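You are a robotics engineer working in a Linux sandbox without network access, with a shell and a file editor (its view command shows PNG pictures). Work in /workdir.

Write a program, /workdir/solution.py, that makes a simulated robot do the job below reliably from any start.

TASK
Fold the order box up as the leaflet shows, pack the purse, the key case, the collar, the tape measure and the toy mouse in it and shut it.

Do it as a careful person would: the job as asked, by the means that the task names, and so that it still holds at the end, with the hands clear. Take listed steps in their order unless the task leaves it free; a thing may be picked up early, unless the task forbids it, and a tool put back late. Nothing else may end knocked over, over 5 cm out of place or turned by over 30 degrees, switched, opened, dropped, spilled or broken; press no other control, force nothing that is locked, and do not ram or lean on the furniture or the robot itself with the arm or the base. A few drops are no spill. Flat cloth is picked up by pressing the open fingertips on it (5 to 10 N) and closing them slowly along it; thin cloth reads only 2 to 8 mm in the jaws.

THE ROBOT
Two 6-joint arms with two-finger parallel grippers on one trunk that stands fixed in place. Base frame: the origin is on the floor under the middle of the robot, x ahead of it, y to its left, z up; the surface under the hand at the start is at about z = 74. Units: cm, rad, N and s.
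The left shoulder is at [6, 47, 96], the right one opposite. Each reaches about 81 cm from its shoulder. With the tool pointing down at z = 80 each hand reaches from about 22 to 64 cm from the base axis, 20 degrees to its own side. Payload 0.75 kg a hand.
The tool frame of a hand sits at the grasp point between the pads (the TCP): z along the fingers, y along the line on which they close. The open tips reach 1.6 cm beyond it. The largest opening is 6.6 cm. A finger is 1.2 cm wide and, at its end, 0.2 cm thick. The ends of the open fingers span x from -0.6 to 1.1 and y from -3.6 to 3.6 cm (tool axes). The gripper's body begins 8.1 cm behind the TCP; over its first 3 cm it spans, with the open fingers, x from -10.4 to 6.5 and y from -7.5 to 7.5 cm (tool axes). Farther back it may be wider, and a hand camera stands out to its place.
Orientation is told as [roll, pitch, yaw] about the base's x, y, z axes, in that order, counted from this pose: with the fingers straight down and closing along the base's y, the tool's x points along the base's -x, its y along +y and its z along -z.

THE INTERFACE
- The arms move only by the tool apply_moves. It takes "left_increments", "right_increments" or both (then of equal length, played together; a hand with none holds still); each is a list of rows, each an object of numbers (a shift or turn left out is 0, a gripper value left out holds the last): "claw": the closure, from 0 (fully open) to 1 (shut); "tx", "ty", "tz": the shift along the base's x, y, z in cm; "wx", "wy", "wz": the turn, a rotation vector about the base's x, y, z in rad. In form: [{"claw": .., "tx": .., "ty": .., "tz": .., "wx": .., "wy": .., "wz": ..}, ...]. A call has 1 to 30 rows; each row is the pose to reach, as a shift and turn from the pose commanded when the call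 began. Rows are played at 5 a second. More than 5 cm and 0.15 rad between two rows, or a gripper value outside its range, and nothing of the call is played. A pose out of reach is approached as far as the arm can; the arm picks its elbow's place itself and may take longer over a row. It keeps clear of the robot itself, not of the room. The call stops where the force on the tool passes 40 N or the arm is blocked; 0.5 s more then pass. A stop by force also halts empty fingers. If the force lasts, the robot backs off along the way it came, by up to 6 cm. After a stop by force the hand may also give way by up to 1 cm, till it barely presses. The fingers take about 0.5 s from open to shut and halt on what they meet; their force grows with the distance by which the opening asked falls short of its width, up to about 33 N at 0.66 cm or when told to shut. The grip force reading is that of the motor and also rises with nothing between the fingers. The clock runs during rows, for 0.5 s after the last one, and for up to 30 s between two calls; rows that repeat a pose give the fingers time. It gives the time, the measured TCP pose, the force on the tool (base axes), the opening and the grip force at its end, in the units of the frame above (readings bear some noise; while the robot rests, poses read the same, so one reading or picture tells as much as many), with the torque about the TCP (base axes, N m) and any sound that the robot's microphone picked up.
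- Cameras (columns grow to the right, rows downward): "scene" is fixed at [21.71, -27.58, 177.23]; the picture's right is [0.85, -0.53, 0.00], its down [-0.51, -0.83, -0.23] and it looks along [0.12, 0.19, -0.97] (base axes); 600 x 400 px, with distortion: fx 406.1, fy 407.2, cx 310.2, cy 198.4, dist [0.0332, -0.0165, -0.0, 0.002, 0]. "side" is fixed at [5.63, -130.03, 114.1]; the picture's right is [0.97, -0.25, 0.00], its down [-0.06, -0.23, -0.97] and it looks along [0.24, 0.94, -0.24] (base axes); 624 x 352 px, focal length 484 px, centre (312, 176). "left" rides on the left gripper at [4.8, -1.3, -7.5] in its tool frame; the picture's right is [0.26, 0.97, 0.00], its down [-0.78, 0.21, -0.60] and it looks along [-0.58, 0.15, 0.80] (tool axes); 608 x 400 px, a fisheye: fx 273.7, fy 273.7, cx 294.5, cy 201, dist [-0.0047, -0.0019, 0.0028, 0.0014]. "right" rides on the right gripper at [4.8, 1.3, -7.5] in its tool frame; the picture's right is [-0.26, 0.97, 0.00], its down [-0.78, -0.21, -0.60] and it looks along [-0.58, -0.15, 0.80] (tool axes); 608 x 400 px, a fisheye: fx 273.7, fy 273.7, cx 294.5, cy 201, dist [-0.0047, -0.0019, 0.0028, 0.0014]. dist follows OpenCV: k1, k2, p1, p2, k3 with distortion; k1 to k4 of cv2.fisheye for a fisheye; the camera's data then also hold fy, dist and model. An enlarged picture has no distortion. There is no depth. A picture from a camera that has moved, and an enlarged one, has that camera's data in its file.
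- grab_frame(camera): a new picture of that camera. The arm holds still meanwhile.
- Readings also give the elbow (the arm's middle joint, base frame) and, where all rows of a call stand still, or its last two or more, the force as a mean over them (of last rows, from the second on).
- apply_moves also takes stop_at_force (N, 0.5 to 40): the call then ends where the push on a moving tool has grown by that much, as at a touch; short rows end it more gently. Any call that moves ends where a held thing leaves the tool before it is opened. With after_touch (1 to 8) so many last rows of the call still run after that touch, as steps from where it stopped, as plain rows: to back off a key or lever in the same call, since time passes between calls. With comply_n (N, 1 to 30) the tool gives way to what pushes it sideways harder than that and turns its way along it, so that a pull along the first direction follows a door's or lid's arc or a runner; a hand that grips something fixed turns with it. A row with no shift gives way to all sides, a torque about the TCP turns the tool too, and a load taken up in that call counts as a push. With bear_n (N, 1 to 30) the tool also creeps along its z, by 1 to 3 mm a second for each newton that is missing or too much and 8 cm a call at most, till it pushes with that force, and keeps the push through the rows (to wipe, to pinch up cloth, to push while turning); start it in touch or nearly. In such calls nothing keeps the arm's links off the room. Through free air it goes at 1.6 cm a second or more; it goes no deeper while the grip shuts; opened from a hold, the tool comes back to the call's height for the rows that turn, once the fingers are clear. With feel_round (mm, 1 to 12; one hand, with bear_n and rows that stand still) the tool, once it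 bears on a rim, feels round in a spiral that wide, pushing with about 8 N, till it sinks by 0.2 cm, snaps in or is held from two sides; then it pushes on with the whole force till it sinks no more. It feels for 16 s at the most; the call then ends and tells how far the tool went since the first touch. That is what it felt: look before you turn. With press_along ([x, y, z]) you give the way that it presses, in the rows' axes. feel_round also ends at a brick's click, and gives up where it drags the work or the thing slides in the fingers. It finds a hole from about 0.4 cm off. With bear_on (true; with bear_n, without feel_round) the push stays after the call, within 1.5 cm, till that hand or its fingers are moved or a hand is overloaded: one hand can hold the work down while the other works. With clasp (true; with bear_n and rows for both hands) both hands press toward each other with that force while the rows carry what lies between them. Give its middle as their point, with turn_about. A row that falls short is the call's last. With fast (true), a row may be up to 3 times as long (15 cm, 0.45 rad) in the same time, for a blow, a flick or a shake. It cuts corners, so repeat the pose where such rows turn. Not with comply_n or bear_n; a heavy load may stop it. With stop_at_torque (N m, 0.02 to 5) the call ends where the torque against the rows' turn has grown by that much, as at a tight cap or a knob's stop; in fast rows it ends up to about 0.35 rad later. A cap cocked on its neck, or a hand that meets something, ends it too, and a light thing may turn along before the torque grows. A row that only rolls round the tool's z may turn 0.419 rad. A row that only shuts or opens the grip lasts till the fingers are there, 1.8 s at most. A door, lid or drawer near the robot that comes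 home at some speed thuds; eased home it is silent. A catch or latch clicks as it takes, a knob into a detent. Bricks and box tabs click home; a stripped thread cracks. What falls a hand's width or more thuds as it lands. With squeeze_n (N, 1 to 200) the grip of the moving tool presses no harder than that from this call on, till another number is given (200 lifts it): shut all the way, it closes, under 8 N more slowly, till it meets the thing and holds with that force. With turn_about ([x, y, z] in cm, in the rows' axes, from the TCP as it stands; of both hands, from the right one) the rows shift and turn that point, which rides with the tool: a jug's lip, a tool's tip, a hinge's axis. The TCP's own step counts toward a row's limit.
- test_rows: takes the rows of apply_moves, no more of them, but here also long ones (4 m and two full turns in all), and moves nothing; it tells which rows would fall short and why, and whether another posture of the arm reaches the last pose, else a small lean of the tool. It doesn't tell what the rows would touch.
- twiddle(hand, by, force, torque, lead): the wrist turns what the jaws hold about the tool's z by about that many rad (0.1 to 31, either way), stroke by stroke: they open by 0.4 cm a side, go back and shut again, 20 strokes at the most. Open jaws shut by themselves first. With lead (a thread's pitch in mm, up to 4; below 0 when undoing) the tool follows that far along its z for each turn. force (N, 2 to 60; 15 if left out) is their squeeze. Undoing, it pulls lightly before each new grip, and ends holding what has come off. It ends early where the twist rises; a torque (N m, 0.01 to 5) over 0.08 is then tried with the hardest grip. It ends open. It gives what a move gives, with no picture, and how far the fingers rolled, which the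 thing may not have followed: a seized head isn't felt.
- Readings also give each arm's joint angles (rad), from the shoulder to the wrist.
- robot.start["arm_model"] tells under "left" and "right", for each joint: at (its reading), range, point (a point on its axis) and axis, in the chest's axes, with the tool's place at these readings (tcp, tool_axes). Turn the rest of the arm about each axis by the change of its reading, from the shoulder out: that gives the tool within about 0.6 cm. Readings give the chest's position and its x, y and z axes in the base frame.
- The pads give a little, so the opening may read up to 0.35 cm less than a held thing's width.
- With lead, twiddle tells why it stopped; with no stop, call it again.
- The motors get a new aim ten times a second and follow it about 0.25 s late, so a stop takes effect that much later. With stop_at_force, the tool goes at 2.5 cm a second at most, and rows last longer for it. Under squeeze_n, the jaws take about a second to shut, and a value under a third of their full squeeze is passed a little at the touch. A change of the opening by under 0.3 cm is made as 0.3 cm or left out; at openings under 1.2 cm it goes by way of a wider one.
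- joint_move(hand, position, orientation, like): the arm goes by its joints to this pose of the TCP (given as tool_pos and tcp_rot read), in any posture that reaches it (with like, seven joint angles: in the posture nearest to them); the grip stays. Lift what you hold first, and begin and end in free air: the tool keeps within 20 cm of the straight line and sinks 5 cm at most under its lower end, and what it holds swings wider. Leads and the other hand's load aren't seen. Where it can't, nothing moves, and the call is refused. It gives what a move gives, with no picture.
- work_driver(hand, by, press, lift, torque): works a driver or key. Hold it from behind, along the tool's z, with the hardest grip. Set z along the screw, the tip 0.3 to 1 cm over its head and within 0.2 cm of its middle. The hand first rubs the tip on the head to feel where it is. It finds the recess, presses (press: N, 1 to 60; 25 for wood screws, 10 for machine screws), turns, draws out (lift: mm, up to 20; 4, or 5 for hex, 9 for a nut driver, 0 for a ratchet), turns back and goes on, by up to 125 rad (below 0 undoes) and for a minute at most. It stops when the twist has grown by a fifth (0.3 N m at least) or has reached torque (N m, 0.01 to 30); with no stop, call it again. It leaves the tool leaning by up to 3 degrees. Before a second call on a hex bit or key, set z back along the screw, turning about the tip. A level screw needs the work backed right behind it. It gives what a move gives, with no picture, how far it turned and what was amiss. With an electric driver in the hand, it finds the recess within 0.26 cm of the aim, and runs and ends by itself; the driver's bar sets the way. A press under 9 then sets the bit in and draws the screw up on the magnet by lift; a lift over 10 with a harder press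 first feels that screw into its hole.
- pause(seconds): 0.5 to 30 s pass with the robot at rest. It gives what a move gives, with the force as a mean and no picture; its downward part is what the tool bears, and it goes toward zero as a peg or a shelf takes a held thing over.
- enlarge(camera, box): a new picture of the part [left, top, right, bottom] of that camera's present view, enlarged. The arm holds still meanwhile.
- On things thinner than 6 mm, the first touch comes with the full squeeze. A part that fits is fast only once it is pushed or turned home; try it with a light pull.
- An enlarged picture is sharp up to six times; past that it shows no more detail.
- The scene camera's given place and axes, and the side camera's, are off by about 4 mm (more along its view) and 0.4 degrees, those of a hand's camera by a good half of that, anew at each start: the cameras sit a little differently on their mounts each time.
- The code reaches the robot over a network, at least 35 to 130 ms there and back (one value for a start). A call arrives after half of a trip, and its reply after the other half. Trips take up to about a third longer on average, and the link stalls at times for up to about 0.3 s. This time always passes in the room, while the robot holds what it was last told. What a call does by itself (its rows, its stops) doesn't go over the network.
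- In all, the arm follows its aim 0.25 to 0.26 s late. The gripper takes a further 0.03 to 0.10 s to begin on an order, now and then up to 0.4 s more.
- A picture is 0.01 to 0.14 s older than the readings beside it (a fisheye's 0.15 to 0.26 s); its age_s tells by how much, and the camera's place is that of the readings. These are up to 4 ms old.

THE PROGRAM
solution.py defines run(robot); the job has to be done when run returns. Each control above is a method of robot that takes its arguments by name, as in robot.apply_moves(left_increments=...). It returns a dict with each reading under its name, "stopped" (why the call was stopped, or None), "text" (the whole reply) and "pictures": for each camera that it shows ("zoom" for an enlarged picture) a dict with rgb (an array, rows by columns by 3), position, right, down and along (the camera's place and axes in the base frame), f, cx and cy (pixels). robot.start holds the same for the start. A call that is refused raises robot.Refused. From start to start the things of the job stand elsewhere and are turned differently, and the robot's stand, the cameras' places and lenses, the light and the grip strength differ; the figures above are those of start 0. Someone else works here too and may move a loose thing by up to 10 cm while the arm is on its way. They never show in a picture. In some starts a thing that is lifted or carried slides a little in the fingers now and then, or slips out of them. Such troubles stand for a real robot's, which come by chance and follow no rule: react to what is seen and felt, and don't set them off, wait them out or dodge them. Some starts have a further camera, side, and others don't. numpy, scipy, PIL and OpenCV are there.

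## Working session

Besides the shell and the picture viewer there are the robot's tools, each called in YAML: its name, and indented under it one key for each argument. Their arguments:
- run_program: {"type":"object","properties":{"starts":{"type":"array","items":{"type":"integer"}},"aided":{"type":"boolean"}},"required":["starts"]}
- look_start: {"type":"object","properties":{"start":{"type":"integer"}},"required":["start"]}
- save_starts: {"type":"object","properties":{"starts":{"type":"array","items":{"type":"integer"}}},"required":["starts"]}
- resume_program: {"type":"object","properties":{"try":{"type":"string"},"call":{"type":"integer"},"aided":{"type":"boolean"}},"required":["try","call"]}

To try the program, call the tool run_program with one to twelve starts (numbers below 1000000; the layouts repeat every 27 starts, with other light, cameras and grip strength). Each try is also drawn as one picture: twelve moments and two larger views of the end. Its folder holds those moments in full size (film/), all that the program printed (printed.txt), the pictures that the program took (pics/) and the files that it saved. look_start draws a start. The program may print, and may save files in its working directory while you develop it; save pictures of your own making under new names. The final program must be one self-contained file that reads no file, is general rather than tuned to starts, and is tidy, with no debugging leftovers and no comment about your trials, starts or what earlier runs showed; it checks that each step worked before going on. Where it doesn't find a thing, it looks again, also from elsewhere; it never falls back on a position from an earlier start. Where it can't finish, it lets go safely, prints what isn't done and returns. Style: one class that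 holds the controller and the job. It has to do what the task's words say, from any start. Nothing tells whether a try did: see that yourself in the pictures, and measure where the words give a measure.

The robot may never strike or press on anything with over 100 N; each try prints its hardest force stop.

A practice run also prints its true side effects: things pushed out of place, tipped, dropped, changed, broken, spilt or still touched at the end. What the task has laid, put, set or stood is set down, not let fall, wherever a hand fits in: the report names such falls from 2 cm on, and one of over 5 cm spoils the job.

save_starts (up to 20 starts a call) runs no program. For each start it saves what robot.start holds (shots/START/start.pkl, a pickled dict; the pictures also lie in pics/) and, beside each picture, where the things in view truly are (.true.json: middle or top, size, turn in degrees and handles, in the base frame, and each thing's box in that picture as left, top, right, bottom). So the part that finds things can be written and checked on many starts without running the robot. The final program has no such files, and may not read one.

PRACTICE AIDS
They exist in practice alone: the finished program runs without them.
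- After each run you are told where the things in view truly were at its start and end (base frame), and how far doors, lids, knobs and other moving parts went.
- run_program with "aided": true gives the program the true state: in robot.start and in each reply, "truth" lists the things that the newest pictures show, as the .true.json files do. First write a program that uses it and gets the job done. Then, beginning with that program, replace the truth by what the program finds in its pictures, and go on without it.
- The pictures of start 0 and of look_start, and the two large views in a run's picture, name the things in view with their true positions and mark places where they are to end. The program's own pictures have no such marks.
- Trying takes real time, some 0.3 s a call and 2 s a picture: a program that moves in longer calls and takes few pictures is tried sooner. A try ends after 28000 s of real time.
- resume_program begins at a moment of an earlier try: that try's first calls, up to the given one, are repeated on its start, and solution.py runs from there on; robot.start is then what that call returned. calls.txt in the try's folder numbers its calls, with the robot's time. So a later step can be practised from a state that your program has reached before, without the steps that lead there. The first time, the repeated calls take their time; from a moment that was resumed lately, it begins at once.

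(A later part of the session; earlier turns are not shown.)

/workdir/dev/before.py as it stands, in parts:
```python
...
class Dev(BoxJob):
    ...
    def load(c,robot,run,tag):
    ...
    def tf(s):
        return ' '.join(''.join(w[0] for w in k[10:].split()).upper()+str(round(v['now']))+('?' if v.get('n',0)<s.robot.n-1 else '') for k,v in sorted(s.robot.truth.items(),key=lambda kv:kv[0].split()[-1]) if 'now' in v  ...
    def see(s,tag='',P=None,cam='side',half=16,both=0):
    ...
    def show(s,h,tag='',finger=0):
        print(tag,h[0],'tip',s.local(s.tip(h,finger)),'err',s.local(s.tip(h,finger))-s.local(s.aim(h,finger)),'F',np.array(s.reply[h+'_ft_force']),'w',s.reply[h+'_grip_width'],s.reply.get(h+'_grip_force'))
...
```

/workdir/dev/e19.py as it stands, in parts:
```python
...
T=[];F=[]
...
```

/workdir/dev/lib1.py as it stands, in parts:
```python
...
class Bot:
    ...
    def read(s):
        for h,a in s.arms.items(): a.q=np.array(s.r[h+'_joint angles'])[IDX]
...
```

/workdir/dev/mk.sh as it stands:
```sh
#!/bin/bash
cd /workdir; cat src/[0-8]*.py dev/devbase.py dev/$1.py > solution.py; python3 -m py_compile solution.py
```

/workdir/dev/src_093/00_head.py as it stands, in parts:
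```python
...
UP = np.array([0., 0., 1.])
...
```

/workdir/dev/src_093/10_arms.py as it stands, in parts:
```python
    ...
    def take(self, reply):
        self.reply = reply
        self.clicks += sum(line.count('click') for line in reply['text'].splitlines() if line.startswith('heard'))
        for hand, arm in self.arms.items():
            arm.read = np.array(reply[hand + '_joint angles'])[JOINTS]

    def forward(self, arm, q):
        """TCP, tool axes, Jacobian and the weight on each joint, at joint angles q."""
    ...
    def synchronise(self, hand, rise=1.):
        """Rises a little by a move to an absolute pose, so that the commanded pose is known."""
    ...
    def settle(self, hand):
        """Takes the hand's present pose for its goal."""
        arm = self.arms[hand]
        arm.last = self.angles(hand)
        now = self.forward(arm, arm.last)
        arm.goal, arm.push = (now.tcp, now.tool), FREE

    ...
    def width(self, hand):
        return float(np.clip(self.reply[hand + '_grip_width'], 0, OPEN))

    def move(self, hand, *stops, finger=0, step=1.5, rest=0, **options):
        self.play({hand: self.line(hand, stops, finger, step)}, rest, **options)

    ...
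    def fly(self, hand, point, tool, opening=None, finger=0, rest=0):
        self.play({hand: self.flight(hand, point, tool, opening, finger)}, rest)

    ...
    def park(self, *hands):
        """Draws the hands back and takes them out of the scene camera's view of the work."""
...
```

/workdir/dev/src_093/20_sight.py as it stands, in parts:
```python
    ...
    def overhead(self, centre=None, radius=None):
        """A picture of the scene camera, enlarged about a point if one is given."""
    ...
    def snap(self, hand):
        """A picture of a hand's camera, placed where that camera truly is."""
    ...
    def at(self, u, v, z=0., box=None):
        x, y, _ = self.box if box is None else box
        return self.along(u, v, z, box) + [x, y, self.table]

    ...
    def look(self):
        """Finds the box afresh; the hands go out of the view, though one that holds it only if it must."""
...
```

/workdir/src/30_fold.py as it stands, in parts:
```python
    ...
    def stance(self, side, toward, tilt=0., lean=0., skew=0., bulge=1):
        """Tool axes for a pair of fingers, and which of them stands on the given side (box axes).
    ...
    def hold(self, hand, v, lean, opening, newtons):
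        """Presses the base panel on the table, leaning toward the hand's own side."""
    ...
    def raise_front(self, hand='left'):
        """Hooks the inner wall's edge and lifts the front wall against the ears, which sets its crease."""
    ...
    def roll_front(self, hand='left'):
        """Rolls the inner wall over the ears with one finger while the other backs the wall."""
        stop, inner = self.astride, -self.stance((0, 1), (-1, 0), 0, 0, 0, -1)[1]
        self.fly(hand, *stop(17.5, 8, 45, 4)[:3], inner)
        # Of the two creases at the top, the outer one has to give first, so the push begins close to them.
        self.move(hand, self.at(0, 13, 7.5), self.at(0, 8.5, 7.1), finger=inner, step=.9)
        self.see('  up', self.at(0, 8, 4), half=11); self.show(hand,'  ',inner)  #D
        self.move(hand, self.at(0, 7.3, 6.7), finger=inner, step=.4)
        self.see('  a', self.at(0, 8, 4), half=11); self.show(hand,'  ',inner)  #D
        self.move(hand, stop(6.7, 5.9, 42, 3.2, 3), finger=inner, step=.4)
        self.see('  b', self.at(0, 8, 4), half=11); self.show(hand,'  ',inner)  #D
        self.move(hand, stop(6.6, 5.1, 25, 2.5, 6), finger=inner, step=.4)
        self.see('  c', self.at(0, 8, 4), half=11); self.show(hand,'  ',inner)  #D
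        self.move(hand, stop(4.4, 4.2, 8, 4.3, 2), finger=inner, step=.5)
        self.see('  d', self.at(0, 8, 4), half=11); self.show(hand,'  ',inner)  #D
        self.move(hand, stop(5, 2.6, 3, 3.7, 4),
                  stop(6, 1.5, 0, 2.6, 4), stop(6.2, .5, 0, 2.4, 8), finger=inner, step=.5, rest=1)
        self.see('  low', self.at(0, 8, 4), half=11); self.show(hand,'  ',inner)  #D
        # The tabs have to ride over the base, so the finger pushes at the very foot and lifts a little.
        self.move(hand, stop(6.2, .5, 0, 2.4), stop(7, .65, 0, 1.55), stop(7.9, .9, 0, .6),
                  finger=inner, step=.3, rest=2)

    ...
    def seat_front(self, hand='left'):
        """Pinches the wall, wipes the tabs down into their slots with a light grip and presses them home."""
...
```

```bash
cd /workdir; for s in 93 103; do grep -n -E "crack|JUDGE [0-9]+ inner" runs/102_start$s/log.txt | head -6 | cut -c1-150; done
cat > dev/x9.py <<'E'

def old_roll(self, hand='left'):
    def stop(v, z, tilt, opening, newtons=0.):
        return self.at(0, v, z), self.stance((0, 1), (-1, 0), tilt, 14, 0, -1)[0], opening, -newtons * UP
    inner = -self.stance((0, 1), (-1, 0), 0, 0, 0, -1)[1]
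    self.fly(hand, *stop(17.5, 8, 12, 5.4)[:3], inner)
    self.move(hand, self.at(0, 14, 8), self.at(0, 10.5, 9.2),finger=inner, step=.9)
    for k,s in enumerate([stop(8.4, 9.5, 12, 5.6),stop(6.4, 9.7, 12, 5.6), stop(4.9, 8.7, 12, 5.6),stop(4, 7.2, 11, 5.6),stop(3.8, 5.6, 10, 5.2), stop(4.2, 4.2, 6, 4.5), stop(5, 2.6, 3, 3.7, 4),stop(6, 1.5, 0, 2.6, 4), stop(6.2, .5, 0, 2.4, 8)]):
        self.move(hand, s, finger=inner, step=.5); self.see(f'  {k}', self.at(0, 8, 4), half=14); self.show(hand,'  ',inner)
def begin(robot):
    j=Dev.load(robot,open('/workdir/dev/ref.txt').read().strip(),'turn_ears'); j.take(robot.start); j.verbose=1; j.only=('front wall','top','inner','side')
    for h,a in j.arms.items():
        p=j.forward(a,a.read); a.command,a.origin,a.lost,a.opening=a.read.copy(),(p.tcp,p.tool),True,j.width(h); j.settle(h)
    j.synchronise('right',3); j.park('left','right')
    j.look(); j.see('begin',j.at(0,8,4),half=11)
    j.hold('right', -3.6, 35, 0, 18)
    return j
def run(robot):
    j=begin(robot)
    j.raise_front(); old_roll(j)
E
echo 102_start117 > dev/ref.txt; dev/mk.sh x9
```

```text
38:  crack 10 [-0.12  0.6  25.92  6.18  6.15  6.59  6.58  6.14  6.12  6.04  5.12] g 0.1 F 13.0 [ 0.2  0.2  0.2  0.2  0.2 -0.1 -0.7]
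40:JUDGE 1 inner wall est [7] true [5.2]
43:  crack 10 [-0.03  1.5  24.42  6.14  5.48  5.92  5.91  5.38  5.21  5.08  4.95] g 0.1 F 28.0 [ 0.3  0.4  0.3 -0.9]
47:  crack 8 [-0.01  1.5  26.25  6.32  5.5   5.95  5.94  5.31  5.12  5.01  4.83] g 0.1 F 31.0 [ 0.4  0.3  0.3 -0.4]
52:  crack 13 [-0.03  1.5  27.33  6.21  5.5   6.05  6.04  5.33  5.07  5.02  4.86] g 0.0 F 28.0 [ 0.4  0.4  0.3 -0.4]
56:  crack 10 [-0.08  1.5  27.02  6.31  5.53  5.98  5.97  5.44  5.27  5.24  5.18] g 4.5 F 30.0 [ 0.4  0.4  0.4 -0.6]
43:  crack 10 [ 0.03  1.5  25.14  6.22  6.19  6.58  6.58  6.19  6.16  6.08  4.87] g 0.0 F 9.0 [ 0.4  0.2  0.1 -0.4]
45:JUDGE 1 inner wall est [7] true [7.5]
48:  crack 10 [-0.08  1.2  26.08  6.1   5.6   6.13  6.13  5.38  5.35  5.32  5.26] g 3.0 F 31.0 [ 0.5  0.5  0.3  0.2 -0.7]
50:  crack 10 [-0.15  1.5  28.82  5.66  5.29  5.71  5.74  5.15  5.12  5.07  4.93] g 8.2 F 35.0 [ 0.4  0.3  0.4 -0.7]
53:  crack 10 [-0.05  1.2  22.75  6.33  6.3   6.58  6.58  6.24  6.22  6.16  5.32] g 4.4 F 11.0 [ 0.1  0.1  0.  -0.1 -0.6]
55:  crack 10 [-0.06  1.8  28.36  5.77  5.68  6.19  6.16  5.66  5.63  5.57  4.37] g 0.1 F 7.0 [0.5 0.2 0.1]
```

resume_program:
  try: "100_start117"
  call: 370
  aided: true

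```text
start 117: the program ran to its end; ended at 893 s after 36 calls; force stops 0; side effects: order box is still touched; order box inner is still touched; picture: runs/103_start117/film.png
truly, at the start (base frame, cm): order box middle [32.7, -17.1, 74.1], turned 160.0 degrees; purse middle [41.8, 8.5, 74.9], turned -178.0 degrees; order box inside top [32.7, -17.3, 74.2], turned 160.0 degrees; key case middle [43.4, 18.1, 74.9], turned 5.0 degrees; collar middle [25.2, 20.1, 74.8], turned -68.0 degrees; tape measure middle [57.0, 13.1, 74.8], turned -50.0 degrees; toy mouse middle [56.8, 0.8, 74.9], turned -140.0 degrees; order box front wall middle [36.5, -6.6, 74.1], turned to -0.0 degrees (shut 90.0, open 0.0); order box wall top middle [37.5, -3.9, 74.1], turned to -0.0 degrees (shut 90.0, open 0.0); order box inner wall middle [38.5, -1.2, 74.1], turned to -0.0 degrees (shut 90.0, open 0.0); order box right front ear middle [25.5, -2.7, 74.1], turned to -0.0 degrees (shut 90.0, open 0.0); order box right side middle [21.6, -13.1, 74.1], turned to -0.0 degrees (shut 90.0, open 0.0); order box left front ear middle [47.6, -10.7, 74.1], turned to -0.0 degrees (shut 90.0, open 0.0); order box left side middle [43.8, -21.2, 74.1], turned to -0.0 degrees (shut 90.0, open 0.0); order box back wall middle [28.9, -27.6, 74.1], turned to -0.0 degrees (shut 90.0, open 0.0); brass paw type middle [28.8, 30.0, 75.1], turned -90.0 degrees
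truly, at the end (base frame, cm): order box middle [40.6, -8.2, 74.1], turned -179.0 degrees; purse middle [51.1, 20.3, 74.9], turned -171.0 degrees; order box inside top [40.6, -8.3, 74.2], turned -179.0 degrees; key case middle [43.4, 18.1, 74.9], turned 5.0 degrees; collar middle [25.2, 20.1, 74.8], turned -68.0 degrees; tape measure middle [57.0, 13.1, 74.8], turned -50.0 degrees; toy mouse middle [40.7, 25.1, 74.9], turned -152.0 degrees; order box inner wall middle [40.4, -1.1, 76.9], turned to 60.5 degrees (shut 90.0, open 0.0); order box front wall middle [40.4, 0.2, 76.8], turned to 90.1 degrees (shut 90.0, open 0.0); order box wall top middle [40.4, 0.0, 79.5], turned to 100.1 degrees (shut 90.0, open 0.0); order box right front ear middle [34.2, -0.1, 76.8], turned to 89.7 degrees (shut 90.0, open 0.0); order box back wall middle [40.8, -19.4, 74.1], turned to 0.1 degrees (shut 90.0, open 0.0); order box left front ear middle [46.6, 0.2, 76.8], turned to 89.7 degrees (shut 90.0, open 0.0); order box right back ear middle [34.5, -16.7, 76.8], turned to 87.4 degrees (shut 90.0, open 0.0); order box left back ear middle [47.0, -16.5, 76.8], turned to 86.2 degrees (shut 90.0, open 0.0); order box right side middle [31.5, -8.4, 76.8], turned to 90.0 degrees (shut 90.0, open 0.0)
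truly, parts that move: order box front wall turns from 90 (shut) to 0 (open) degrees: -0 at the start, -0.2 to 90.7 on the way, 90.1 at the end; order box wall top turns from 90 (shut) to 0 (open) degrees: -0 at the start, -0.2 to 100.1 on the way, 100.1 at the end; order box inner wall turns from 90 (shut) to 0 (open) degrees: -0 at the start, -0 to 60.5 on the way, 60.5 at the end; order box right front ear turns from 90 (shut) to 0 (open) degrees: -0 at the start, -38.1 to 154.9 on the way, 89.7 at the end; order box right side turns from 90 (shut) to 0 (open) degrees: -0 at the start, -0 to 152.3 on the way, 90 at the end; order box left front ear turns from 90 (shut) to 0 (open) degrees: -0 at the start, -27.9 to 153.7 on the way, 89.7 at the end; order box left side turns from 90 (shut) to 0 (open) degrees: -0 at the start, -0 to 150.2 on the way, 86.1 at the end; order box back wall turns from 90 (shut) to 0 (open) degrees: -0 at the start, -0.4 to 0.2 on the way, 0.1 at the end
look 375 t847 [40.23 -8.52  1.3 ] err [-0.6  -0.13] 0.3 q260/290 FWg9?/15
begin [40.6, -8.2, 74.1] 1 0 RS86? LS86? IW11? 
  up [40.6, -8.2, 74.1] 1 0 RS86 LS86 WT7 FW90 IW23 
  free [40.6, -8.2, 74.1] 1 0 RS86 LS86 FW48 IW15 
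  0 [40.6, -8.2, 74.1] 1 0 RS86 LS86? WT3 FW84 IW18 
   l tip [-0.05  8.57  9.3 ] err [-0.05  0.17 -0.2 ] F [-8.4 13.6 -0.3] w 5.6 0.1
  1 [40.6, -8.2, 74.1] 1 0 RS86 LS86? WT8 FW90 IW24 
   l tip [0.09 6.6  9.62] err [ 0.09  0.2  -0.08] F [-8.5 14.3  0.6] w 5.57 0.1
  2 [40.6, -8.2, 74.1] 1 0 RS86 LS86? WT18 FW91 IW36 
   l tip [0.07 5.13 8.58] err [ 0.07  0.23 -0.12] F [-9.9 16.9  1.9] w 5.57 0.1
  3 [40.6, -8.2, 74.1] 1 0 RS86 LS86? WT35 FW91 IW40 
   l tip [0.13 4.19 7.13] err [ 0.13  0.19 -0.07] F [-9.7 15.9  2.9] w 5.57 0.0
  4 [40.6, -8.2, 74.1] 1 0 RS86 LS86? WT50 FW91 IW45 
   l tip [0.13 3.88 5.7 ] err [0.13 0.08 0.1 ] F [-8.1 17.2  2.9] w 5.18 0.1
  5 [40.6, -8.2, 74.1] 1 0 RS87 LS86? WT64 FW89 IW48 
   l tip [0.12 4.27 4.4 ] err [0.12 0.07 0.2 ] F [-8.7 17.2  3.8] w 4.48 0.9
  6 [40.6, -8.2, 74.1] 1 0 RS89 LS86? WT85 FW88 IW57 
   l tip [-0.18  5.13  2.09] err [-0.18  0.13 -0.51] F [-9.6 16.6  3.1] w 3.62 0.2
  7 [40.6, -8.2, 74.1] 1 0 RS90 LS86? WT99 FW90 IW58 
   l tip [-0.13  6.1   0.98] err [-0.13  0.1  -0.52] F [-10.   16.6   3.9] w 2.56 0.1
  8 [40.6, -8.2, 74.1] 1 0 RS90 LS86? WT100 FW90 IW60 
   l tip [-0.31  6.28  0.18] err [-0.31  0.08 -0.32] F [  6.  -10.4  13.8] w 2.46 0.1
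```

```bash
cd /workdir; cp dev/x9.py dev/x9_full.py; cat >> dev/x9.py <<'E'
def run(robot):
    j=Dev.load(robot,open('/workdir/dev/ref.txt').read().strip(),'turn_ears'); j.take(robot.start); j.verbose=1; j.only=('front','top','inner','side')
    j.overhead(j.at(0,0,2),20); T=j.robot.truth['order box']; j.box=np.r_[np.array(T['centre'][:2])+[-.6,-.15],np.radians(T['yaw']%360-180)]
    for h,a in j.arms.items():
        p=j.forward(a,a.read); a.command,a.origin,a.lost,a.opening=a.read.copy(),(p.tcp,p.tool),True,j.width(h); j.settle(h)
    inner = -j.stance((0, 1), (-1, 0), 0, 0, 0, -1)[1]
    j.see('now',j.at(0,8,4),half=14); j.show('left','',inner); j.show('right'); j.overhead(j.at(0,6,4),12); j.snap('left'); j.snap('right'); print(j.tf())
E
dev/mk.sh x9
```

```text
(no output)
```

resume_program:
  try: "100_start117"
  call: 377
  aided: true

```text
start 117: the program ran to its end; ended at 864 s after 5 calls; force stops 0; side effects: order box is still touched; order box inner is still touched; picture: runs/104_start117/film.png
truly, at the start (base frame, cm): order box middle [32.7, -17.1, 74.1], turned 160.0 degrees; purse middle [41.8, 8.5, 74.9], turned -178.0 degrees; order box inside top [32.7, -17.3, 74.2], turned 160.0 degrees; key case middle [43.4, 18.1, 74.9], turned 5.0 degrees; collar middle [25.2, 20.1, 74.8], turned -68.0 degrees; tape measure middle [57.0, 13.1, 74.8], turned -50.0 degrees; toy mouse middle [56.8, 0.8, 74.9], turned -140.0 degrees; order box front wall middle [36.5, -6.6, 74.1], turned to -0.0 degrees (shut 90.0, open 0.0); order box wall top middle [37.5, -3.9, 74.1], turned to -0.0 degrees (shut 90.0, open 0.0); order box inner wall middle [38.5, -1.2, 74.1], turned to -0.0 degrees (shut 90.0, open 0.0); order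 box right front ear middle [25.5, -2.7, 74.1], turned to -0.0 degrees (shut 90.0, open 0.0); order box right side middle [21.6, -13.1, 74.1], turned to -0.0 degrees (shut 90.0, open 0.0); order box left front ear middle [47.6, -10.7, 74.1], turned to -0.0 degrees (shut 90.0, open 0.0); order box left side middle [43.8, -21.2, 74.1], turned to -0.0 degrees (shut 90.0, open 0.0); order box back wall middle [28.9, -27.6, 74.1], turned to -0.0 degrees (shut 90.0, open 0.0); brass paw type middle [28.8, 30.0, 75.1], turned -90.0 degrees
truly, at the end (base frame, cm): order box middle [40.9, -7.9, 74.1], turned -179.0 degrees; purse middle [51.1, 20.3, 74.9], turned -171.0 degrees; order box inside top [40.9, -8.0, 74.2], turned -179.0 degrees; key case middle [43.4, 18.1, 74.9], turned 5.0 degrees; collar middle [25.2, 20.1, 74.8], turned -68.0 degrees; tape measure middle [57.0, 13.1, 74.8], turned -50.0 degrees; toy mouse middle [40.7, 25.1, 74.9], turned -152.0 degrees; order box inner wall middle [40.8, -2.4, 80.5], turned to 38.2 degrees (shut 90.0, open 0.0); order box wall top middle [40.7, 0.3, 79.7], turned to 37.2 degrees (shut 90.0, open 0.0); order box front wall middle [40.7, 0.5, 76.8], turned to 90.7 degrees (shut 90.0, open 0.0); order box back wall middle [41.1, -19.1, 74.1], turned to 0.1 degrees (shut 90.0, open 0.0); order box right back ear middle [34.6, -16.4, 77.0], turned to 87.5 degrees (shut 90.0, open 0.0); order box left back ear middle [47.5, -16.2, 77.0], turned to 86.3 degrees (shut 90.0, open 0.0); order box right front ear middle [34.4, 0.0, 77.0], turned to 94.5 degrees (shut 90.0, open 0.0); order box left front ear middle [47.1, 0.2, 77.0], turned to 94.3 degrees (shut 90.0, open 0.0); order box right side middle [31.6, -8.1, 76.8], turned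 to 86.2 degrees (shut 90.0, open 0.0)
truly, parts that move: order box front wall turns from 90 (shut) to 0 (open) degrees: -0 at the start, -0 to 90.7 on the way, 90.7 at the end; order box wall top turns from 90 (shut) to 0 (open) degrees: -0 at the start, -0 to 37.2 on the way, 37.2 at the end; order box inner wall turns from 90 (shut) to 0 (open) degrees: -0 at the start, -0 to 38.2 on the way, 38.2 at the end; order box right front ear turns from 90 (shut) to 0 (open) degrees: -0 at the start, -0 to 94.5 on the way, 94.5 at the end; order box right side turns from 90 (shut) to 0 (open) degrees: -0 at the start, -0 to 86.3 on the way, 86.2 at the end; order box left front ear turns from 90 (shut) to 0 (open) degrees: -0 at the start, -0 to 94.3 on the way, 94.3 at the end; order box left side turns from 90 (shut) to 0 (open) degrees: -0 at the start, -0 to 86.1 on the way, 86.1 at the end; order box back wall turns from 90 (shut) to 0 (open) degrees: -0 at the start, -0 to 0.1 on the way, 0.1 at the end
now [40.9, -7.9, 74.1] 1 0 RFE94 LFE94 RS86 LS88? WT37 FW91 IW38 
 l tip [0.46 3.99 7.17] err [0. 0. 0.] F [-9.9 17.1  1.3] w 5.57 0.1
 r tip [ 0.23 -3.75  0.31] err [0. 0. 0.] F [ 0.8 -0.1 16.8] w 0.0 25.7
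RFE94 LFE94 RS86 LS88? WT37 FW91 IW38
```

resume_program:
  try: "100_start117"
  call: 378
  aided: true

```text
start 117: the program ran to its end; ended at 868 s after 5 calls; force stops 0; side effects: order box is still touched; order box inner is still touched; picture: runs/105_start117/film.png
truly, at the start (base frame, cm): order box middle [32.7, -17.1, 74.1], turned 160.0 degrees; purse middle [41.8, 8.5, 74.9], turned -178.0 degrees; order box inside top [32.7, -17.3, 74.2], turned 160.0 degrees; key case middle [43.4, 18.1, 74.9], turned 5.0 degrees; collar middle [25.2, 20.1, 74.8], turned -68.0 degrees; tape measure middle [57.0, 13.1, 74.8], turned -50.0 degrees; toy mouse middle [56.8, 0.8, 74.9], turned -140.0 degrees; order box front wall middle [36.5, -6.6, 74.1], turned to -0.0 degrees (shut 90.0, open 0.0); order box wall top middle [37.5, -3.9, 74.1], turned to -0.0 degrees (shut 90.0, open 0.0); order box inner wall middle [38.5, -1.2, 74.1], turned to -0.0 degrees (shut 90.0, open 0.0); order box right front ear middle [25.5, -2.7, 74.1], turned to -0.0 degrees (shut 90.0, open 0.0); order box right side middle [21.6, -13.1, 74.1], turned to -0.0 degrees (shut 90.0, open 0.0); order box left front ear middle [47.6, -10.7, 74.1], turned to -0.0 degrees (shut 90.0, open 0.0); order box left side middle [43.8, -21.2, 74.1], turned to -0.0 degrees (shut 90.0, open 0.0); order box back wall middle [28.9, -27.6, 74.1], turned to -0.0 degrees (shut 90.0, open 0.0); brass paw type middle [28.8, 30.0, 75.1], turned -90.0 degrees
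truly, at the end (base frame, cm): order box middle [40.9, -7.9, 74.1], turned -179.0 degrees; purse middle [51.1, 20.3, 74.9], turned -171.0 degrees; order box inside top [40.9, -8.0, 74.2], turned -179.0 degrees; key case middle [43.4, 18.1, 74.9], turned 5.0 degrees; collar middle [25.2, 20.1, 74.8], turned -68.0 degrees; tape measure middle [57.0, 13.1, 74.8], turned -50.0 degrees; toy mouse middle [40.7, 25.1, 74.9], turned -152.0 degrees; order box inner wall middle [40.7, -0.7, 77.2], turned to 95.9 degrees (shut 90.0, open 0.0); order box front wall middle [40.7, 0.6, 76.8], turned to 88.9 degrees (shut 90.0, open 0.0); order box wall top middle [40.7, 0.4, 79.6], turned to 64.2 degrees (shut 90.0, open 0.0); order box right front ear middle [34.5, 0.2, 76.9], turned to 89.5 degrees (shut 90.0, open 0.0); order box back wall middle [41.1, -19.1, 74.1], turned to 0.1 degrees (shut 90.0, open 0.0); order box right back ear middle [34.7, -16.4, 76.9], turned to 87.5 degrees (shut 90.0, open 0.0); order box left back ear middle [47.4, -16.2, 76.9], turned to 86.3 degrees (shut 90.0, open 0.0); order box right side middle [31.7, -8.1, 76.8], turned to 88.1 degrees (shut 90.0, open 0.0); order box left side middle [50.1, -7.7, 76.8], turned to 88.0 degrees (shut 90.0, open 0.0)
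truly, parts that move: order box front wall turns from 90 (shut) to 0 (open) degrees: -0 at the start, -0 to 90.7 on the way, 88.9 at the end; order box wall top turns from 90 (shut) to 0 (open) degrees: -0 at the start, -0 to 64.2 on the way, 64.2 at the end; order box inner wall turns from 90 (shut) to 0 (open) degrees: -0 at the start, -0 to 95.9 on the way, 95.9 at the end; order box right front ear turns from 90 (shut) to 0 (open) degrees: -0 at the start, -0 to 94.5 on the way, 89.5 at the end; order box right side turns from 90 (shut) to 0 (open) degrees: -0 at the start, -0 to 88.1 on the way, 88.1 at the end; order box left front ear turns from 90 (shut) to 0 (open) degrees: -0 at the start, -0 to 94.3 on the way, 89.5 at the end; order box left side turns from 90 (shut) to 0 (open) degrees: -0 at the start, -0 to 88 on the way, 88 at the end; order box back wall turns from 90 (shut) to 0 (open) degrees: -0 at the start, -0 to 0.1 on the way, 0.1 at the end
now [40.9, -7.9, 74.1] 1 0 RFE90 LFE90 RS88 LS88? WT64 FW89 IW96 
 l tip [-0.    6.05  0.3 ] err [0. 0. 0.] F [-10.5  16.6  11.6] w 2.5 0.1
 r tip [ 0.27 -3.73  0.33] err [0. 0. 0.] F [ 1.1 -0.1 16.2] w 0.0 25.7
RFE90 LFE90 RS88 LS88? WT64 FW89 IW96
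```

```bash
cd /workdir; python3 dev/mont.py runs/105_start117 3 0.9
```

```text
runs/105_start117 5
```

View /workdir/dev/v.png

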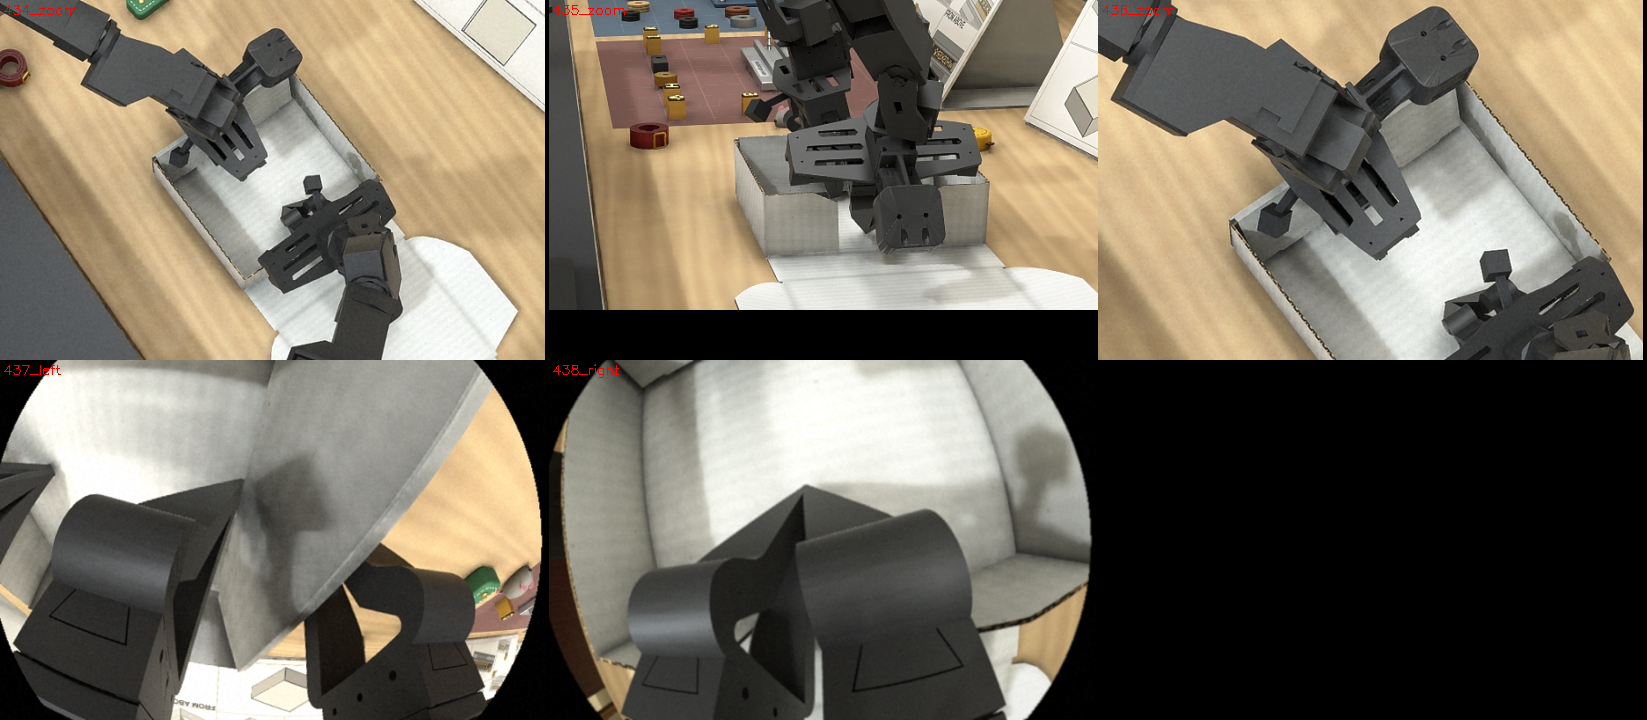

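```bash
cd /workdir; python3 - <<'E'
s=open('src/30_fold.py').read()
s=s.replace("self.at(0, 13, 7.5), self.at(0, 8.5, 7.1), finger=inner, step=.9)","self.at(0, 13, 7.7), self.at(0, 8.5, 7.9), finger=inner, step=.9)")
s=s.replace("self.move(hand, self.at(0, 7.3, 6.7), finger=inner, step=.4)","self.move(hand, self.at(0, 6.8, 7.3), finger=inner, step=.4)")
s=s.replace("stop(6.7, 5.9, 42, 3.2, 3)","stop(6.2, 6.2, 42, 3.6, 3)")
s=s.replace("stop(6.6, 5.1, 25, 2.5, 6)","stop(6.5, 5, 25, 2.6, 6)")
open('src/30_fold.py','w').write(s)
E
cp dev/x9_full.py dev/x9.py; cat >> dev/x9.py <<'E'
def run(robot):
    j=begin(robot)
    j.raise_front(); j.roll_front(); j.seat_front(); j.see('end',j.at(0,8,4),half=11); print('clicks',j.clicks)
E
dev/mk.sh x9
```

```text
(no output)
```

resume_program:
  try: "100_start117"
  call: 370
  aided: true

```text
start 117: the program ran to its end; ended at 911 s after 46 calls; force stops 0; side effects: order box is still touched; picture: runs/106_start117/film.png
truly, at the start (base frame, cm): order box middle [32.7, -17.1, 74.1], turned 160.0 degrees; purse middle [41.8, 8.5, 74.9], turned -178.0 degrees; order box inside top [32.7, -17.3, 74.2], turned 160.0 degrees; key case middle [43.4, 18.1, 74.9], turned 5.0 degrees; collar middle [25.2, 20.1, 74.8], turned -68.0 degrees; tape measure middle [57.0, 13.1, 74.8], turned -50.0 degrees; toy mouse middle [56.8, 0.8, 74.9], turned -140.0 degrees; order box front wall middle [36.5, -6.6, 74.1], turned to -0.0 degrees (shut 90.0, open 0.0); order box wall top middle [37.5, -3.9, 74.1], turned to -0.0 degrees (shut 90.0, open 0.0); order box inner wall middle [38.5, -1.2, 74.1], turned to -0.0 degrees (shut 90.0, open 0.0); order box right front ear middle [25.5, -2.7, 74.1], turned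 to -0.0 degrees (shut 90.0, open 0.0); order box right side middle [21.6, -13.1, 74.1], turned to -0.0 degrees (shut 90.0, open 0.0); order box left front ear middle [47.6, -10.7, 74.1], turned to -0.0 degrees (shut 90.0, open 0.0); order box left side middle [43.8, -21.2, 74.1], turned to -0.0 degrees (shut 90.0, open 0.0); order box back wall middle [28.9, -27.6, 74.1], turned to -0.0 degrees (shut 90.0, open 0.0); brass paw type middle [28.8, 30.0, 75.1], turned -90.0 degrees
truly, at the end (base frame, cm): order box middle [40.6, -8.2, 74.1], turned -179.0 degrees; purse middle [51.1, 20.3, 74.9], turned -171.0 degrees; order box inside top [40.7, -8.3, 74.2], turned -179.0 degrees; key case middle [43.4, 18.1, 74.9], turned 5.0 degrees; collar middle [25.2, 20.1, 74.8], turned -68.0 degrees; tape measure middle [57.0, 13.1, 74.8], turned -50.0 degrees; toy mouse middle [40.7, 25.1, 74.9], turned -152.0 degrees; order box back wall middle [40.8, -19.4, 74.1], turned to 0.1 degrees (shut 90.0, open 0.0); order box right back ear middle [34.5, -16.6, 76.8], turned to 87.4 degrees (shut 90.0, open 0.0); order box left back ear middle [47.0, -16.5, 76.8], turned to 86.2 degrees (shut 90.0, open 0.0); order box wall top middle [40.6, 0.0, 79.5], turned to 87.3 degrees (shut 90.0, open 0.0); order box right side middle [31.5, -8.3, 76.8], turned to 90.0 degrees (shut 90.0, open 0.0); order box left side middle [49.7, -8.1, 76.8], turned to 90.0 degrees (shut 90.0, open 0.0); order box inner wall middle [40.6, -0.2, 76.9], turned to 91.9 degrees (shut 90.0, open 0.0); order box front wall middle [40.5, 0.3, 76.8], turned to 89.5 degrees (shut 90.0, open 0.0); order box right front ear middle [34.4, 0.0, 76.8], turned to 89.6 degrees (shut 90.0, open 0.0)
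truly, parts that move: order box front wall turns from 90 (shut) to 0 (open) degrees: -0 at the start, -0 to 91.8 on the way, 89.5 at the end; order box wall top turns from 90 (shut) to 0 (open) degrees: -0 at the start, -0 to 100.8 on the way, 87.3 at the end; order box inner wall turns from 90 (shut) to 0 (open) degrees: -0 at the start, -0 to 106.2 on the way, 91.9 at the end; order box right front ear turns from 90 (shut) to 0 (open) degrees: -0 at the start, -0 to 115 on the way, 89.6 at the end; order box right side turns from 90 (shut) to 0 (open) degrees: -0 at the start, -0 to 90 on the way, 90 at the end; order box left front ear turns from 90 (shut) to 0 (open) degrees: -0 at the start, -0 to 114.1 on the way, 89.9 at the end; order box left side turns from 90 (shut) to 0 (open) degrees: -0 at the start, -0 to 90 on the way, 90 at the end; order box back wall turns from 90 (shut) to 0 (open) degrees: -0 at the start, -0 to 1.2 on the way, 0.1 at the end
look 375 t847 [40.27 -8.5   1.26] err [-0.56 -0.21] 0.3 q265/291 FWg9?/15
begin [40.6, -8.1, 74.1] 1 0 RS86? LS86? IW11? 
  up [40.6, -8.2, 74.1] 1 0 RS86 LS86 WT7 FW90 IW23 
  free [40.6, -8.2, 74.1] 1 0 RS86 LS86 FW48 IW15 
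  up [40.6, -8.2, 74.1] 1 0 RS86 LS86? WT2 FW87 IW16 
   l tip [-0.01  8.63  7.85] err [-0.01  0.13 -0.05] F [-8.9 10.   3.8] w 4.0 0.1
  a [40.6, -8.2, 74.1] 1 0 RS86 LS86? WT17 FW92 IW32 
   l tip [0.02 6.99 7.14] err [ 0.02  0.19 -0.16] F [-10.7  13.3   5.8] w 3.97 0.1
  b [40.6, -8.2, 74.1] 1 0 RS86 LS86? WT48 FW92 IW34 
   l tip [0.05 6.35 6.07] err [ 0.05  0.15 -0.13] F [-8.5 10.9  6.6] w 3.71 0.8
  c [40.6, -8.2, 74.1] 1 0 RS88 LS86? WT78 FW90 IW49 
   l tip [0.04 6.53 4.73] err [ 0.04  0.03 -0.27] F [-8.  10.2  5.5] w 2.69 1.1
  d [40.6, -8.2, 74.1] 1 0 RS89 LS86? WT77 FW90 IW41 
   l tip [-0.15  4.44  3.98] err [-0.15  0.04 -0.22] F [-9.5 16.1  3.7] w 4.26 0.0
  low [40.6, -8.2, 74.1] 1 0 RS90 LS86? WT101 FW90 IW61 
   l tip [-0.29  6.28  0.2 ] err [-0.29  0.08 -0.3 ] F [ 2.6 -6.8 13.8] w 2.3 0.0
NOTE 401 ['stopped in row 12 (left hand): the held thing left the tool; the commanded pose is now the measured one']
  pinched [40.7, -8.2, 74.2] 1 1 RS90 LS86? WT74 FW90 IW106 
 l tip [-0.19  8.19  0.72] err [-0.19 -0.01 -0.18] F [ 2.8 -6.6 -6.7] w 0.51 32.8
  wiped [40.7, -8.2, 74.1] 1 0 RS90 LS86? WT85 FW90 IW96 
 l tip [-0.14  8.3   0.34] err [-0.06  0.08 -0.1 ] F [-1.8  3.4  9.5] w 0.61 4.9
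NOTE 413 ['heard: click, click']
  seated [40.7, -8.2, 74.1] 1 0 RS90 LS90? WT87 FW90 IW92 
end [40.6, -8.2, 74.1] 1 0 RS90 LS90 WT87 FW90 IW92 
clicks 2
```

resume_program:
  try: "102_start117"
  call: 371
  aided: true

```text
start 117: the program ran to its end; ended at 904 s after 46 calls; force stops 0; side effects: order box is still touched; picture: runs/107_start117/film.png
truly, at the start (base frame, cm): order box middle [32.7, -17.1, 74.1], turned 160.0 degrees; purse middle [41.8, 8.5, 74.9], turned -178.0 degrees; order box inside top [32.7, -17.3, 74.2], turned 160.0 degrees; key case middle [43.4, 18.1, 74.9], turned 5.0 degrees; collar middle [25.2, 20.1, 74.8], turned -68.0 degrees; tape measure middle [57.0, 13.1, 74.8], turned -50.0 degrees; toy mouse middle [56.8, 0.8, 74.9], turned -140.0 degrees; order box front wall middle [36.5, -6.6, 74.1], turned to -0.0 degrees (shut 90.0, open 0.0); order box wall top middle [37.5, -3.9, 74.1], turned to -0.0 degrees (shut 90.0, open 0.0); order box inner wall middle [38.5, -1.2, 74.1], turned to -0.0 degrees (shut 90.0, open 0.0); order box right front ear middle [25.5, -2.7, 74.1], turned to -0.0 degrees (shut 90.0, open 0.0); order box right side middle [21.6, -13.1, 74.1], turned to -0.0 degrees (shut 90.0, open 0.0); order box left front ear middle [47.6, -10.7, 74.1], turned to -0.0 degrees (shut 90.0, open 0.0); order box left side middle [43.8, -21.2, 74.1], turned to -0.0 degrees (shut 90.0, open 0.0); order box back wall middle [28.9, -27.6, 74.1], turned to -0.0 degrees (shut 90.0, open 0.0); brass paw type middle [28.8, 30.0, 75.1], turned -90.0 degrees
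truly, at the end (base frame, cm): order box middle [41.0, -8.3, 74.1], turned -180.0 degrees; purse middle [50.9, 20.5, 74.9], turned -169.0 degrees; order box inside top [41.0, -8.4, 74.2], turned -180.0 degrees; key case middle [43.4, 18.1, 74.9], turned 5.0 degrees; collar middle [25.2, 20.1, 74.8], turned -68.0 degrees; tape measure middle [57.0, 13.1, 74.8], turned -50.0 degrees; toy mouse middle [40.6, 25.1, 74.9], turned -152.0 degrees; order box back wall middle [41.1, -19.4, 74.1], turned to 0.1 degrees (shut 90.0, open 0.0); order box right back ear middle [34.8, -16.7, 76.8], turned to 87.2 degrees (shut 90.0, open 0.0); order box left back ear middle [47.3, -16.6, 76.8], turned to 86.8 degrees (shut 90.0, open 0.0); order box wall top middle [40.9, 0.0, 79.5], turned to 87.9 degrees (shut 90.0, open 0.0); order box right side middle [31.9, -8.3, 76.8], turned to 89.9 degrees (shut 90.0, open 0.0); order box left side middle [50.1, -8.2, 76.8], turned to 89.9 degrees (shut 90.0, open 0.0); order box inner wall middle [40.9, -0.3, 76.9], turned to 91.3 degrees (shut 90.0, open 0.0); order box front wall middle [40.9, 0.2, 76.8], turned to 89.5 degrees (shut 90.0, open 0.0); order box right front ear middle [34.7, -0.1, 76.8], turned to 89.6 degrees (shut 90.0, open 0.0)
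truly, parts that move: order box front wall turns from 90 (shut) to 0 (open) degrees: -0 at the start, -0.2 to 90.8 on the way, 89.5 at the end; order box wall top turns from 90 (shut) to 0 (open) degrees: -0 at the start, -0.2 to 99.1 on the way, 87.9 at the end; order box inner wall turns from 90 (shut) to 0 (open) degrees: -0 at the start, -0 to 106 on the way, 91.3 at the end; order box right front ear turns from 90 (shut) to 0 (open) degrees: -0 at the start, -28.9 to 155.2 on the way, 89.6 at the end; order box right side turns from 90 (shut) to 0 (open) degrees: -0 at the start, -0 to 150.4 on the way, 89.9 at the end; order box left front ear turns from 90 (shut) to 0 (open) degrees: -0 at the start, -30.8 to 153.4 on the way, 89.6 at the end; order box left side turns from 90 (shut) to 0 (open) degrees: -0 at the start, -0 to 150.9 on the way, 89.9 at the end; order box back wall turns from 90 (shut) to 0 (open) degrees: -0 at the start, -0.3 to 1.5 on the way, 0.1 at the end
look 375 t835 [40.58 -8.59  0.89] err [-0.55 -0.2 ] -0.1 q263/286
begin [40.9, -8.2, 74.1] 1 0 RS86? LS88? IW11? 
  up [40.9, -8.2, 74.1] 1 0 RS86 LS88 WT8 FW90 IW21 
  free [40.9, -8.2, 74.1] 1 0 RS86 LS88 FW48 IW13 
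  up [40.9, -8.2, 74.1] 1 0 RS86 LS88? WT2 FW88 IW13 
   l tip [0.01 8.62 7.81] err [ 0.01  0.12 -0.09] F [-8.7  9.6  3.2] w 4.0 0.0
  a [40.9, -8.2, 74.1] 1 0 RS85 LS88? WT25 FW91 IW29 
   l tip [0.04 6.92 7.04] err [ 0.04  0.12 -0.26] F [-9.7 12.9  5.6] w 3.97 0.0
  b [40.9, -8.2, 74.1] 1 0 RS85 LS88? WT55 FW91 IW30 
   l tip [0.05 6.4  5.94] err [ 0.05  0.2  -0.26] F [-8.9 11.4  5.5] w 3.68 0.5
  c [40.9, -8.2, 74.1] 1 0 RS89 LS88? WT93 FW88 IW30 
   l tip [-0.19  6.61  4.62] err [-0.19  0.11 -0.38] F [-7.2 10.7  6. ] w 2.69 1.3
  d [40.9, -8.2, 74.1] 1 0 RS90 LS88? WT92 FW90 IW23 
   l tip [-0.13  4.47  3.95] err [-0.13  0.07 -0.25] F [-9.7 15.8  2.9] w 4.26 0.0
  low [40.9, -8.2, 74.1] 1 0 RS90 LS88? WT99 FW89 IW63 
   l tip [-0.2   6.47  0.28] err [-0.2   0.27 -0.22] F [-1.3  1.3 13. ] w 2.46 0.1
NOTE 401 ['stopped in row 12 (left hand): the held thing left the tool; the commanded pose is now the measured one']
  pinched [41.1, -8.3, 74.3] 0 1 RS90 LS88? WT73 FW90 IW106 
 l tip [0.12 8.25 1.21] err [0.12 0.05 0.31] F [  8.8 -14.8  -9.9] w 0.7 4.2
  wiped [41.0, -8.3, 74.1] 0 0 RS90 LS88? WT73 FW90 IW106 
 l tip [-0.08  8.27  0.79] err [-0.21  0.04 -0.08] F [ 3.4 -8.6  7.8] w 0.7 3.9
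NOTE 408 ["left hand out of reach, approached as far as the arm can: row 1 (row 1: the arm can't take that pose from this posture; short by 0.0 cm and 0.052 rad)"]
NOTE 413 ['heard: click, click']
  seated [41.0, -8.3, 74.1] 0 0 RS90 LS90? WT88 FW90 IW91 
end [41.0, -8.3, 74.1] 0 0 RS90 LS90 WT88 FW90 IW91 
clicks 2
```

```bash
cd /workdir; echo 094_start89 > dev/ref.txt
```

```text
(no output)
```

resume_program:
  try: "093_start89"
  call: 432
  aided: true

```text
start 89: the program ran to its end; ended at 1028 s after 46 calls; force stops 0; side effects: order box is still touched; picture: runs/108_start89/film.png
truly, at the start (base frame, cm): order box middle [35.6, -26.8, 74.1], turned -149.0 degrees; purse middle [24.8, 12.1, 74.9], turned 122.0 degrees; order box inside top [35.6, -26.9, 74.2], turned -149.0 degrees; key case middle [36.4, 0.9, 74.9], turned 31.0 degrees; collar middle [25.7, 2.5, 74.8], turned -122.0 degrees; tape measure middle [50.7, 11.5, 74.8], turned 25.0 degrees; toy mouse middle [38.0, 12.0, 74.9], turned 65.0 degrees; order box left side middle [45.7, -20.8, 74.1], turned to -0.0 degrees (shut 90.0, open 0.0); order box left front ear middle [40.0, -11.2, 74.1], turned to -0.0 degrees (shut 90.0, open 0.0); order box front wall middle [29.9, -17.2, 74.1], turned to -0.0 degrees (shut 90.0, open 0.0); order box left back ear middle [51.4, -30.3, 74.1], turned to 0.0 degrees (shut 90.0, open 0.0); order box back wall middle [41.3, -36.4, 74.1], turned to -0.0 degrees (shut 90.0, open 0.0); order box wall top middle [28.4, -14.7, 74.1], turned to -0.0 degrees (shut 90.0, open 0.0); order box inner wall middle [26.9, -12.2, 74.1], turned to -0.0 degrees (shut 90.0, open 0.0); order box right side middle [25.4, -32.9, 74.1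], turned to -0.0 degrees (shut 90.0, open 0.0); brass e type middle [36.8, 20.0, 75.1], turned -90.0 degrees
truly, at the end (base frame, cm): order box middle [38.9, -8.2, 74.1], turned 177.0 degrees; purse middle [49.0, 26.2, 74.9], turned 110.0 degrees; order box inside top [38.9, -8.3, 74.2], turned 177.0 degrees; key case middle [35.5, 41.7, 74.9], turned 29.0 degrees; collar middle [35.4, 34.6, 74.8], turned -131.0 degrees; tape measure middle [36.3, 27.7, 74.8], turned 15.0 degrees; toy mouse middle [41.8, 25.5, 74.9], turned 52.0 degrees; order box back wall middle [38.4, -19.3, 74.1], turned to 0.1 degrees (shut 90.0, open 0.0); order box left back ear middle [44.7, -16.8, 76.8], turned to 87.8 degrees (shut 90.0, open 0.0); order box right back ear middle [32.3, -16.2, 76.8], turned to 87.9 degrees (shut 90.0, open 0.0); order box inner wall middle [39.4, 1.7, 79.9], turned to 73.4 degrees (shut 90.0, open 0.0); order box wall top middle [39.5, 3.9, 78.4], turned to 29.6 degrees (shut 90.0, open 0.0); order box right side middle [29.8, -7.7, 76.8], turned to 89.5 degrees (shut 90.0, open 0.0); order box left side middle [48.0, -8.6, 76.8], turned to 90.3 degrees (shut 90.0, open 0.0); order box front wall middle [39.4, 2.1, 76.1], turned to 48.2 degrees (shut 90.0, open 0.0); order box left front ear middle [45.5, -0.1, 76.8], turned to 88.1 degrees (shut 90.0, open 0.0)
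truly, parts that move: order box left side turns from 90 (shut) to 0 (open) degrees: -0 at the start, -0 to 90.3 on the way, 90.3 at the end; order box left front ear turns from 90 (shut) to 0 (open) degrees: -0 at the start, -0 to 91.6 on the way, 88.1 at the end; order box front wall turns from 90 (shut) to 0 (open) degrees: -0 at the start, -0 to 90.5 on the way, 48.2 at the end; order box left back ear turns from 90 (shut) to 0 (open) degrees: 0 at the start, 0 to 88 on the way, 87.8 at the end; order box back wall turns from 90 (shut) to 0 (open) degrees: -0 at the start, -0 to 0.9 on the way, 0.1 at the end; order box wall top turns from 90 (shut) to 0 (open) degrees: -0 at the start, -0 to 55.3 on the way, 29.6 at the end; order box inner wall turns from 90 (shut) to 0 (open) degrees: -0 at the start, -0 to 125.9 on the way, 73.4 at the end; order box right side turns from 90 (shut) to 0 (open) degrees: -0 at the start, -0 to 90 on the way, 89.5 at the end
look 407 t965 [39.75 -8.   -2.44] err [ 0.9  -0.22] -0.4 q246/282 F12/12 FW87?/89 FWg16?/10
begin [39.0, -7.9, 74.1] -2 0 LS87? RS88? IW12? A0
  up [39.0, -8.0, 74.1] -2 0 LS87 RS88 WT8 FW83 IW38 
  free [38.9, -8.0, 74.1] -2 0 LS87 RS88 FW44 IW24 
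  up [38.9, -8.0, 74.1] -2 0 LS87? RS88 WT3 FW83 IW27 
   l tip [0.11 8.62 7.93] err [0.11 0.12 0.03] F [-7.6  8.9  4.3] w 3.99 0.1
  a [38.9, -8.0, 74.1] -2 0 LS87? RS88 WT10 FW90 IW40 
   l tip [0.15 6.92 7.32] err [0.15 0.12 0.02] F [-9.  11.6  4.6] w 3.99 0.1
  b [38.9, -8.0, 74.1] -2 0 LS87? RS88 WT32 FW90 IW56 
   l tip [0.22 6.38 6.25] err [0.22 0.18 0.05] F [-6.4 10.5  7.5] w 3.71 0.4
  c [38.9, -8.0, 74.1] -2 0 LS87? RS88 WT47 FW90 IW84 
   l tip [0.06 6.55 4.82] err [ 0.06  0.05 -0.18] F [-5.9  8.9  5.4] w 2.69 1.0
  d [38.9, -8.0, 74.1] -2 0 LS87? RS88 WT40 FW90 IW79 
   l tip [-0.11  4.36  4.05] err [-0.11 -0.04 -0.15] F [-7.6 13.   3. ] w 4.3 0.1
  low [38.9, -8.0, 74.1] -2 0 LS87? RS88 WT40 FW90 IW119 
   l tip [-0.23  6.25  0.44] err [-0.23  0.05 -0.06] F [-2.4  4.3 12.5] w 2.34 0.6
NOTE 433 ['stopped in row 12 (left hand): the held thing left the tool; the commanded pose is now the measured one']
  pinched [38.9, -8.1, 74.2] -3 1 LS87? RS88 WT54 FW90 IW126 
 l tip [-0.09  8.18  0.85] err [-0.09 -0.02 -0.05] F [ 1.  -2.1 -6.6] w 0.53 22.3
  wiped [38.9, -8.1, 74.1] -3 0 LS87? RS88 WT55 FW90 IW124 
 l tip [-0.11  8.25  0.52] err [-0.06  0.05  0.02] F [-5.8  7.4 11.6] w 0.59 6.6
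  seated [38.9, -8.2, 74.1] -3 0 LS88? RS90 WT32 FW49 IW87 
end [38.9, -8.2, 74.1] -3 0 LS90 RS90 WT30 FW48 IW73 
clicks 0
```

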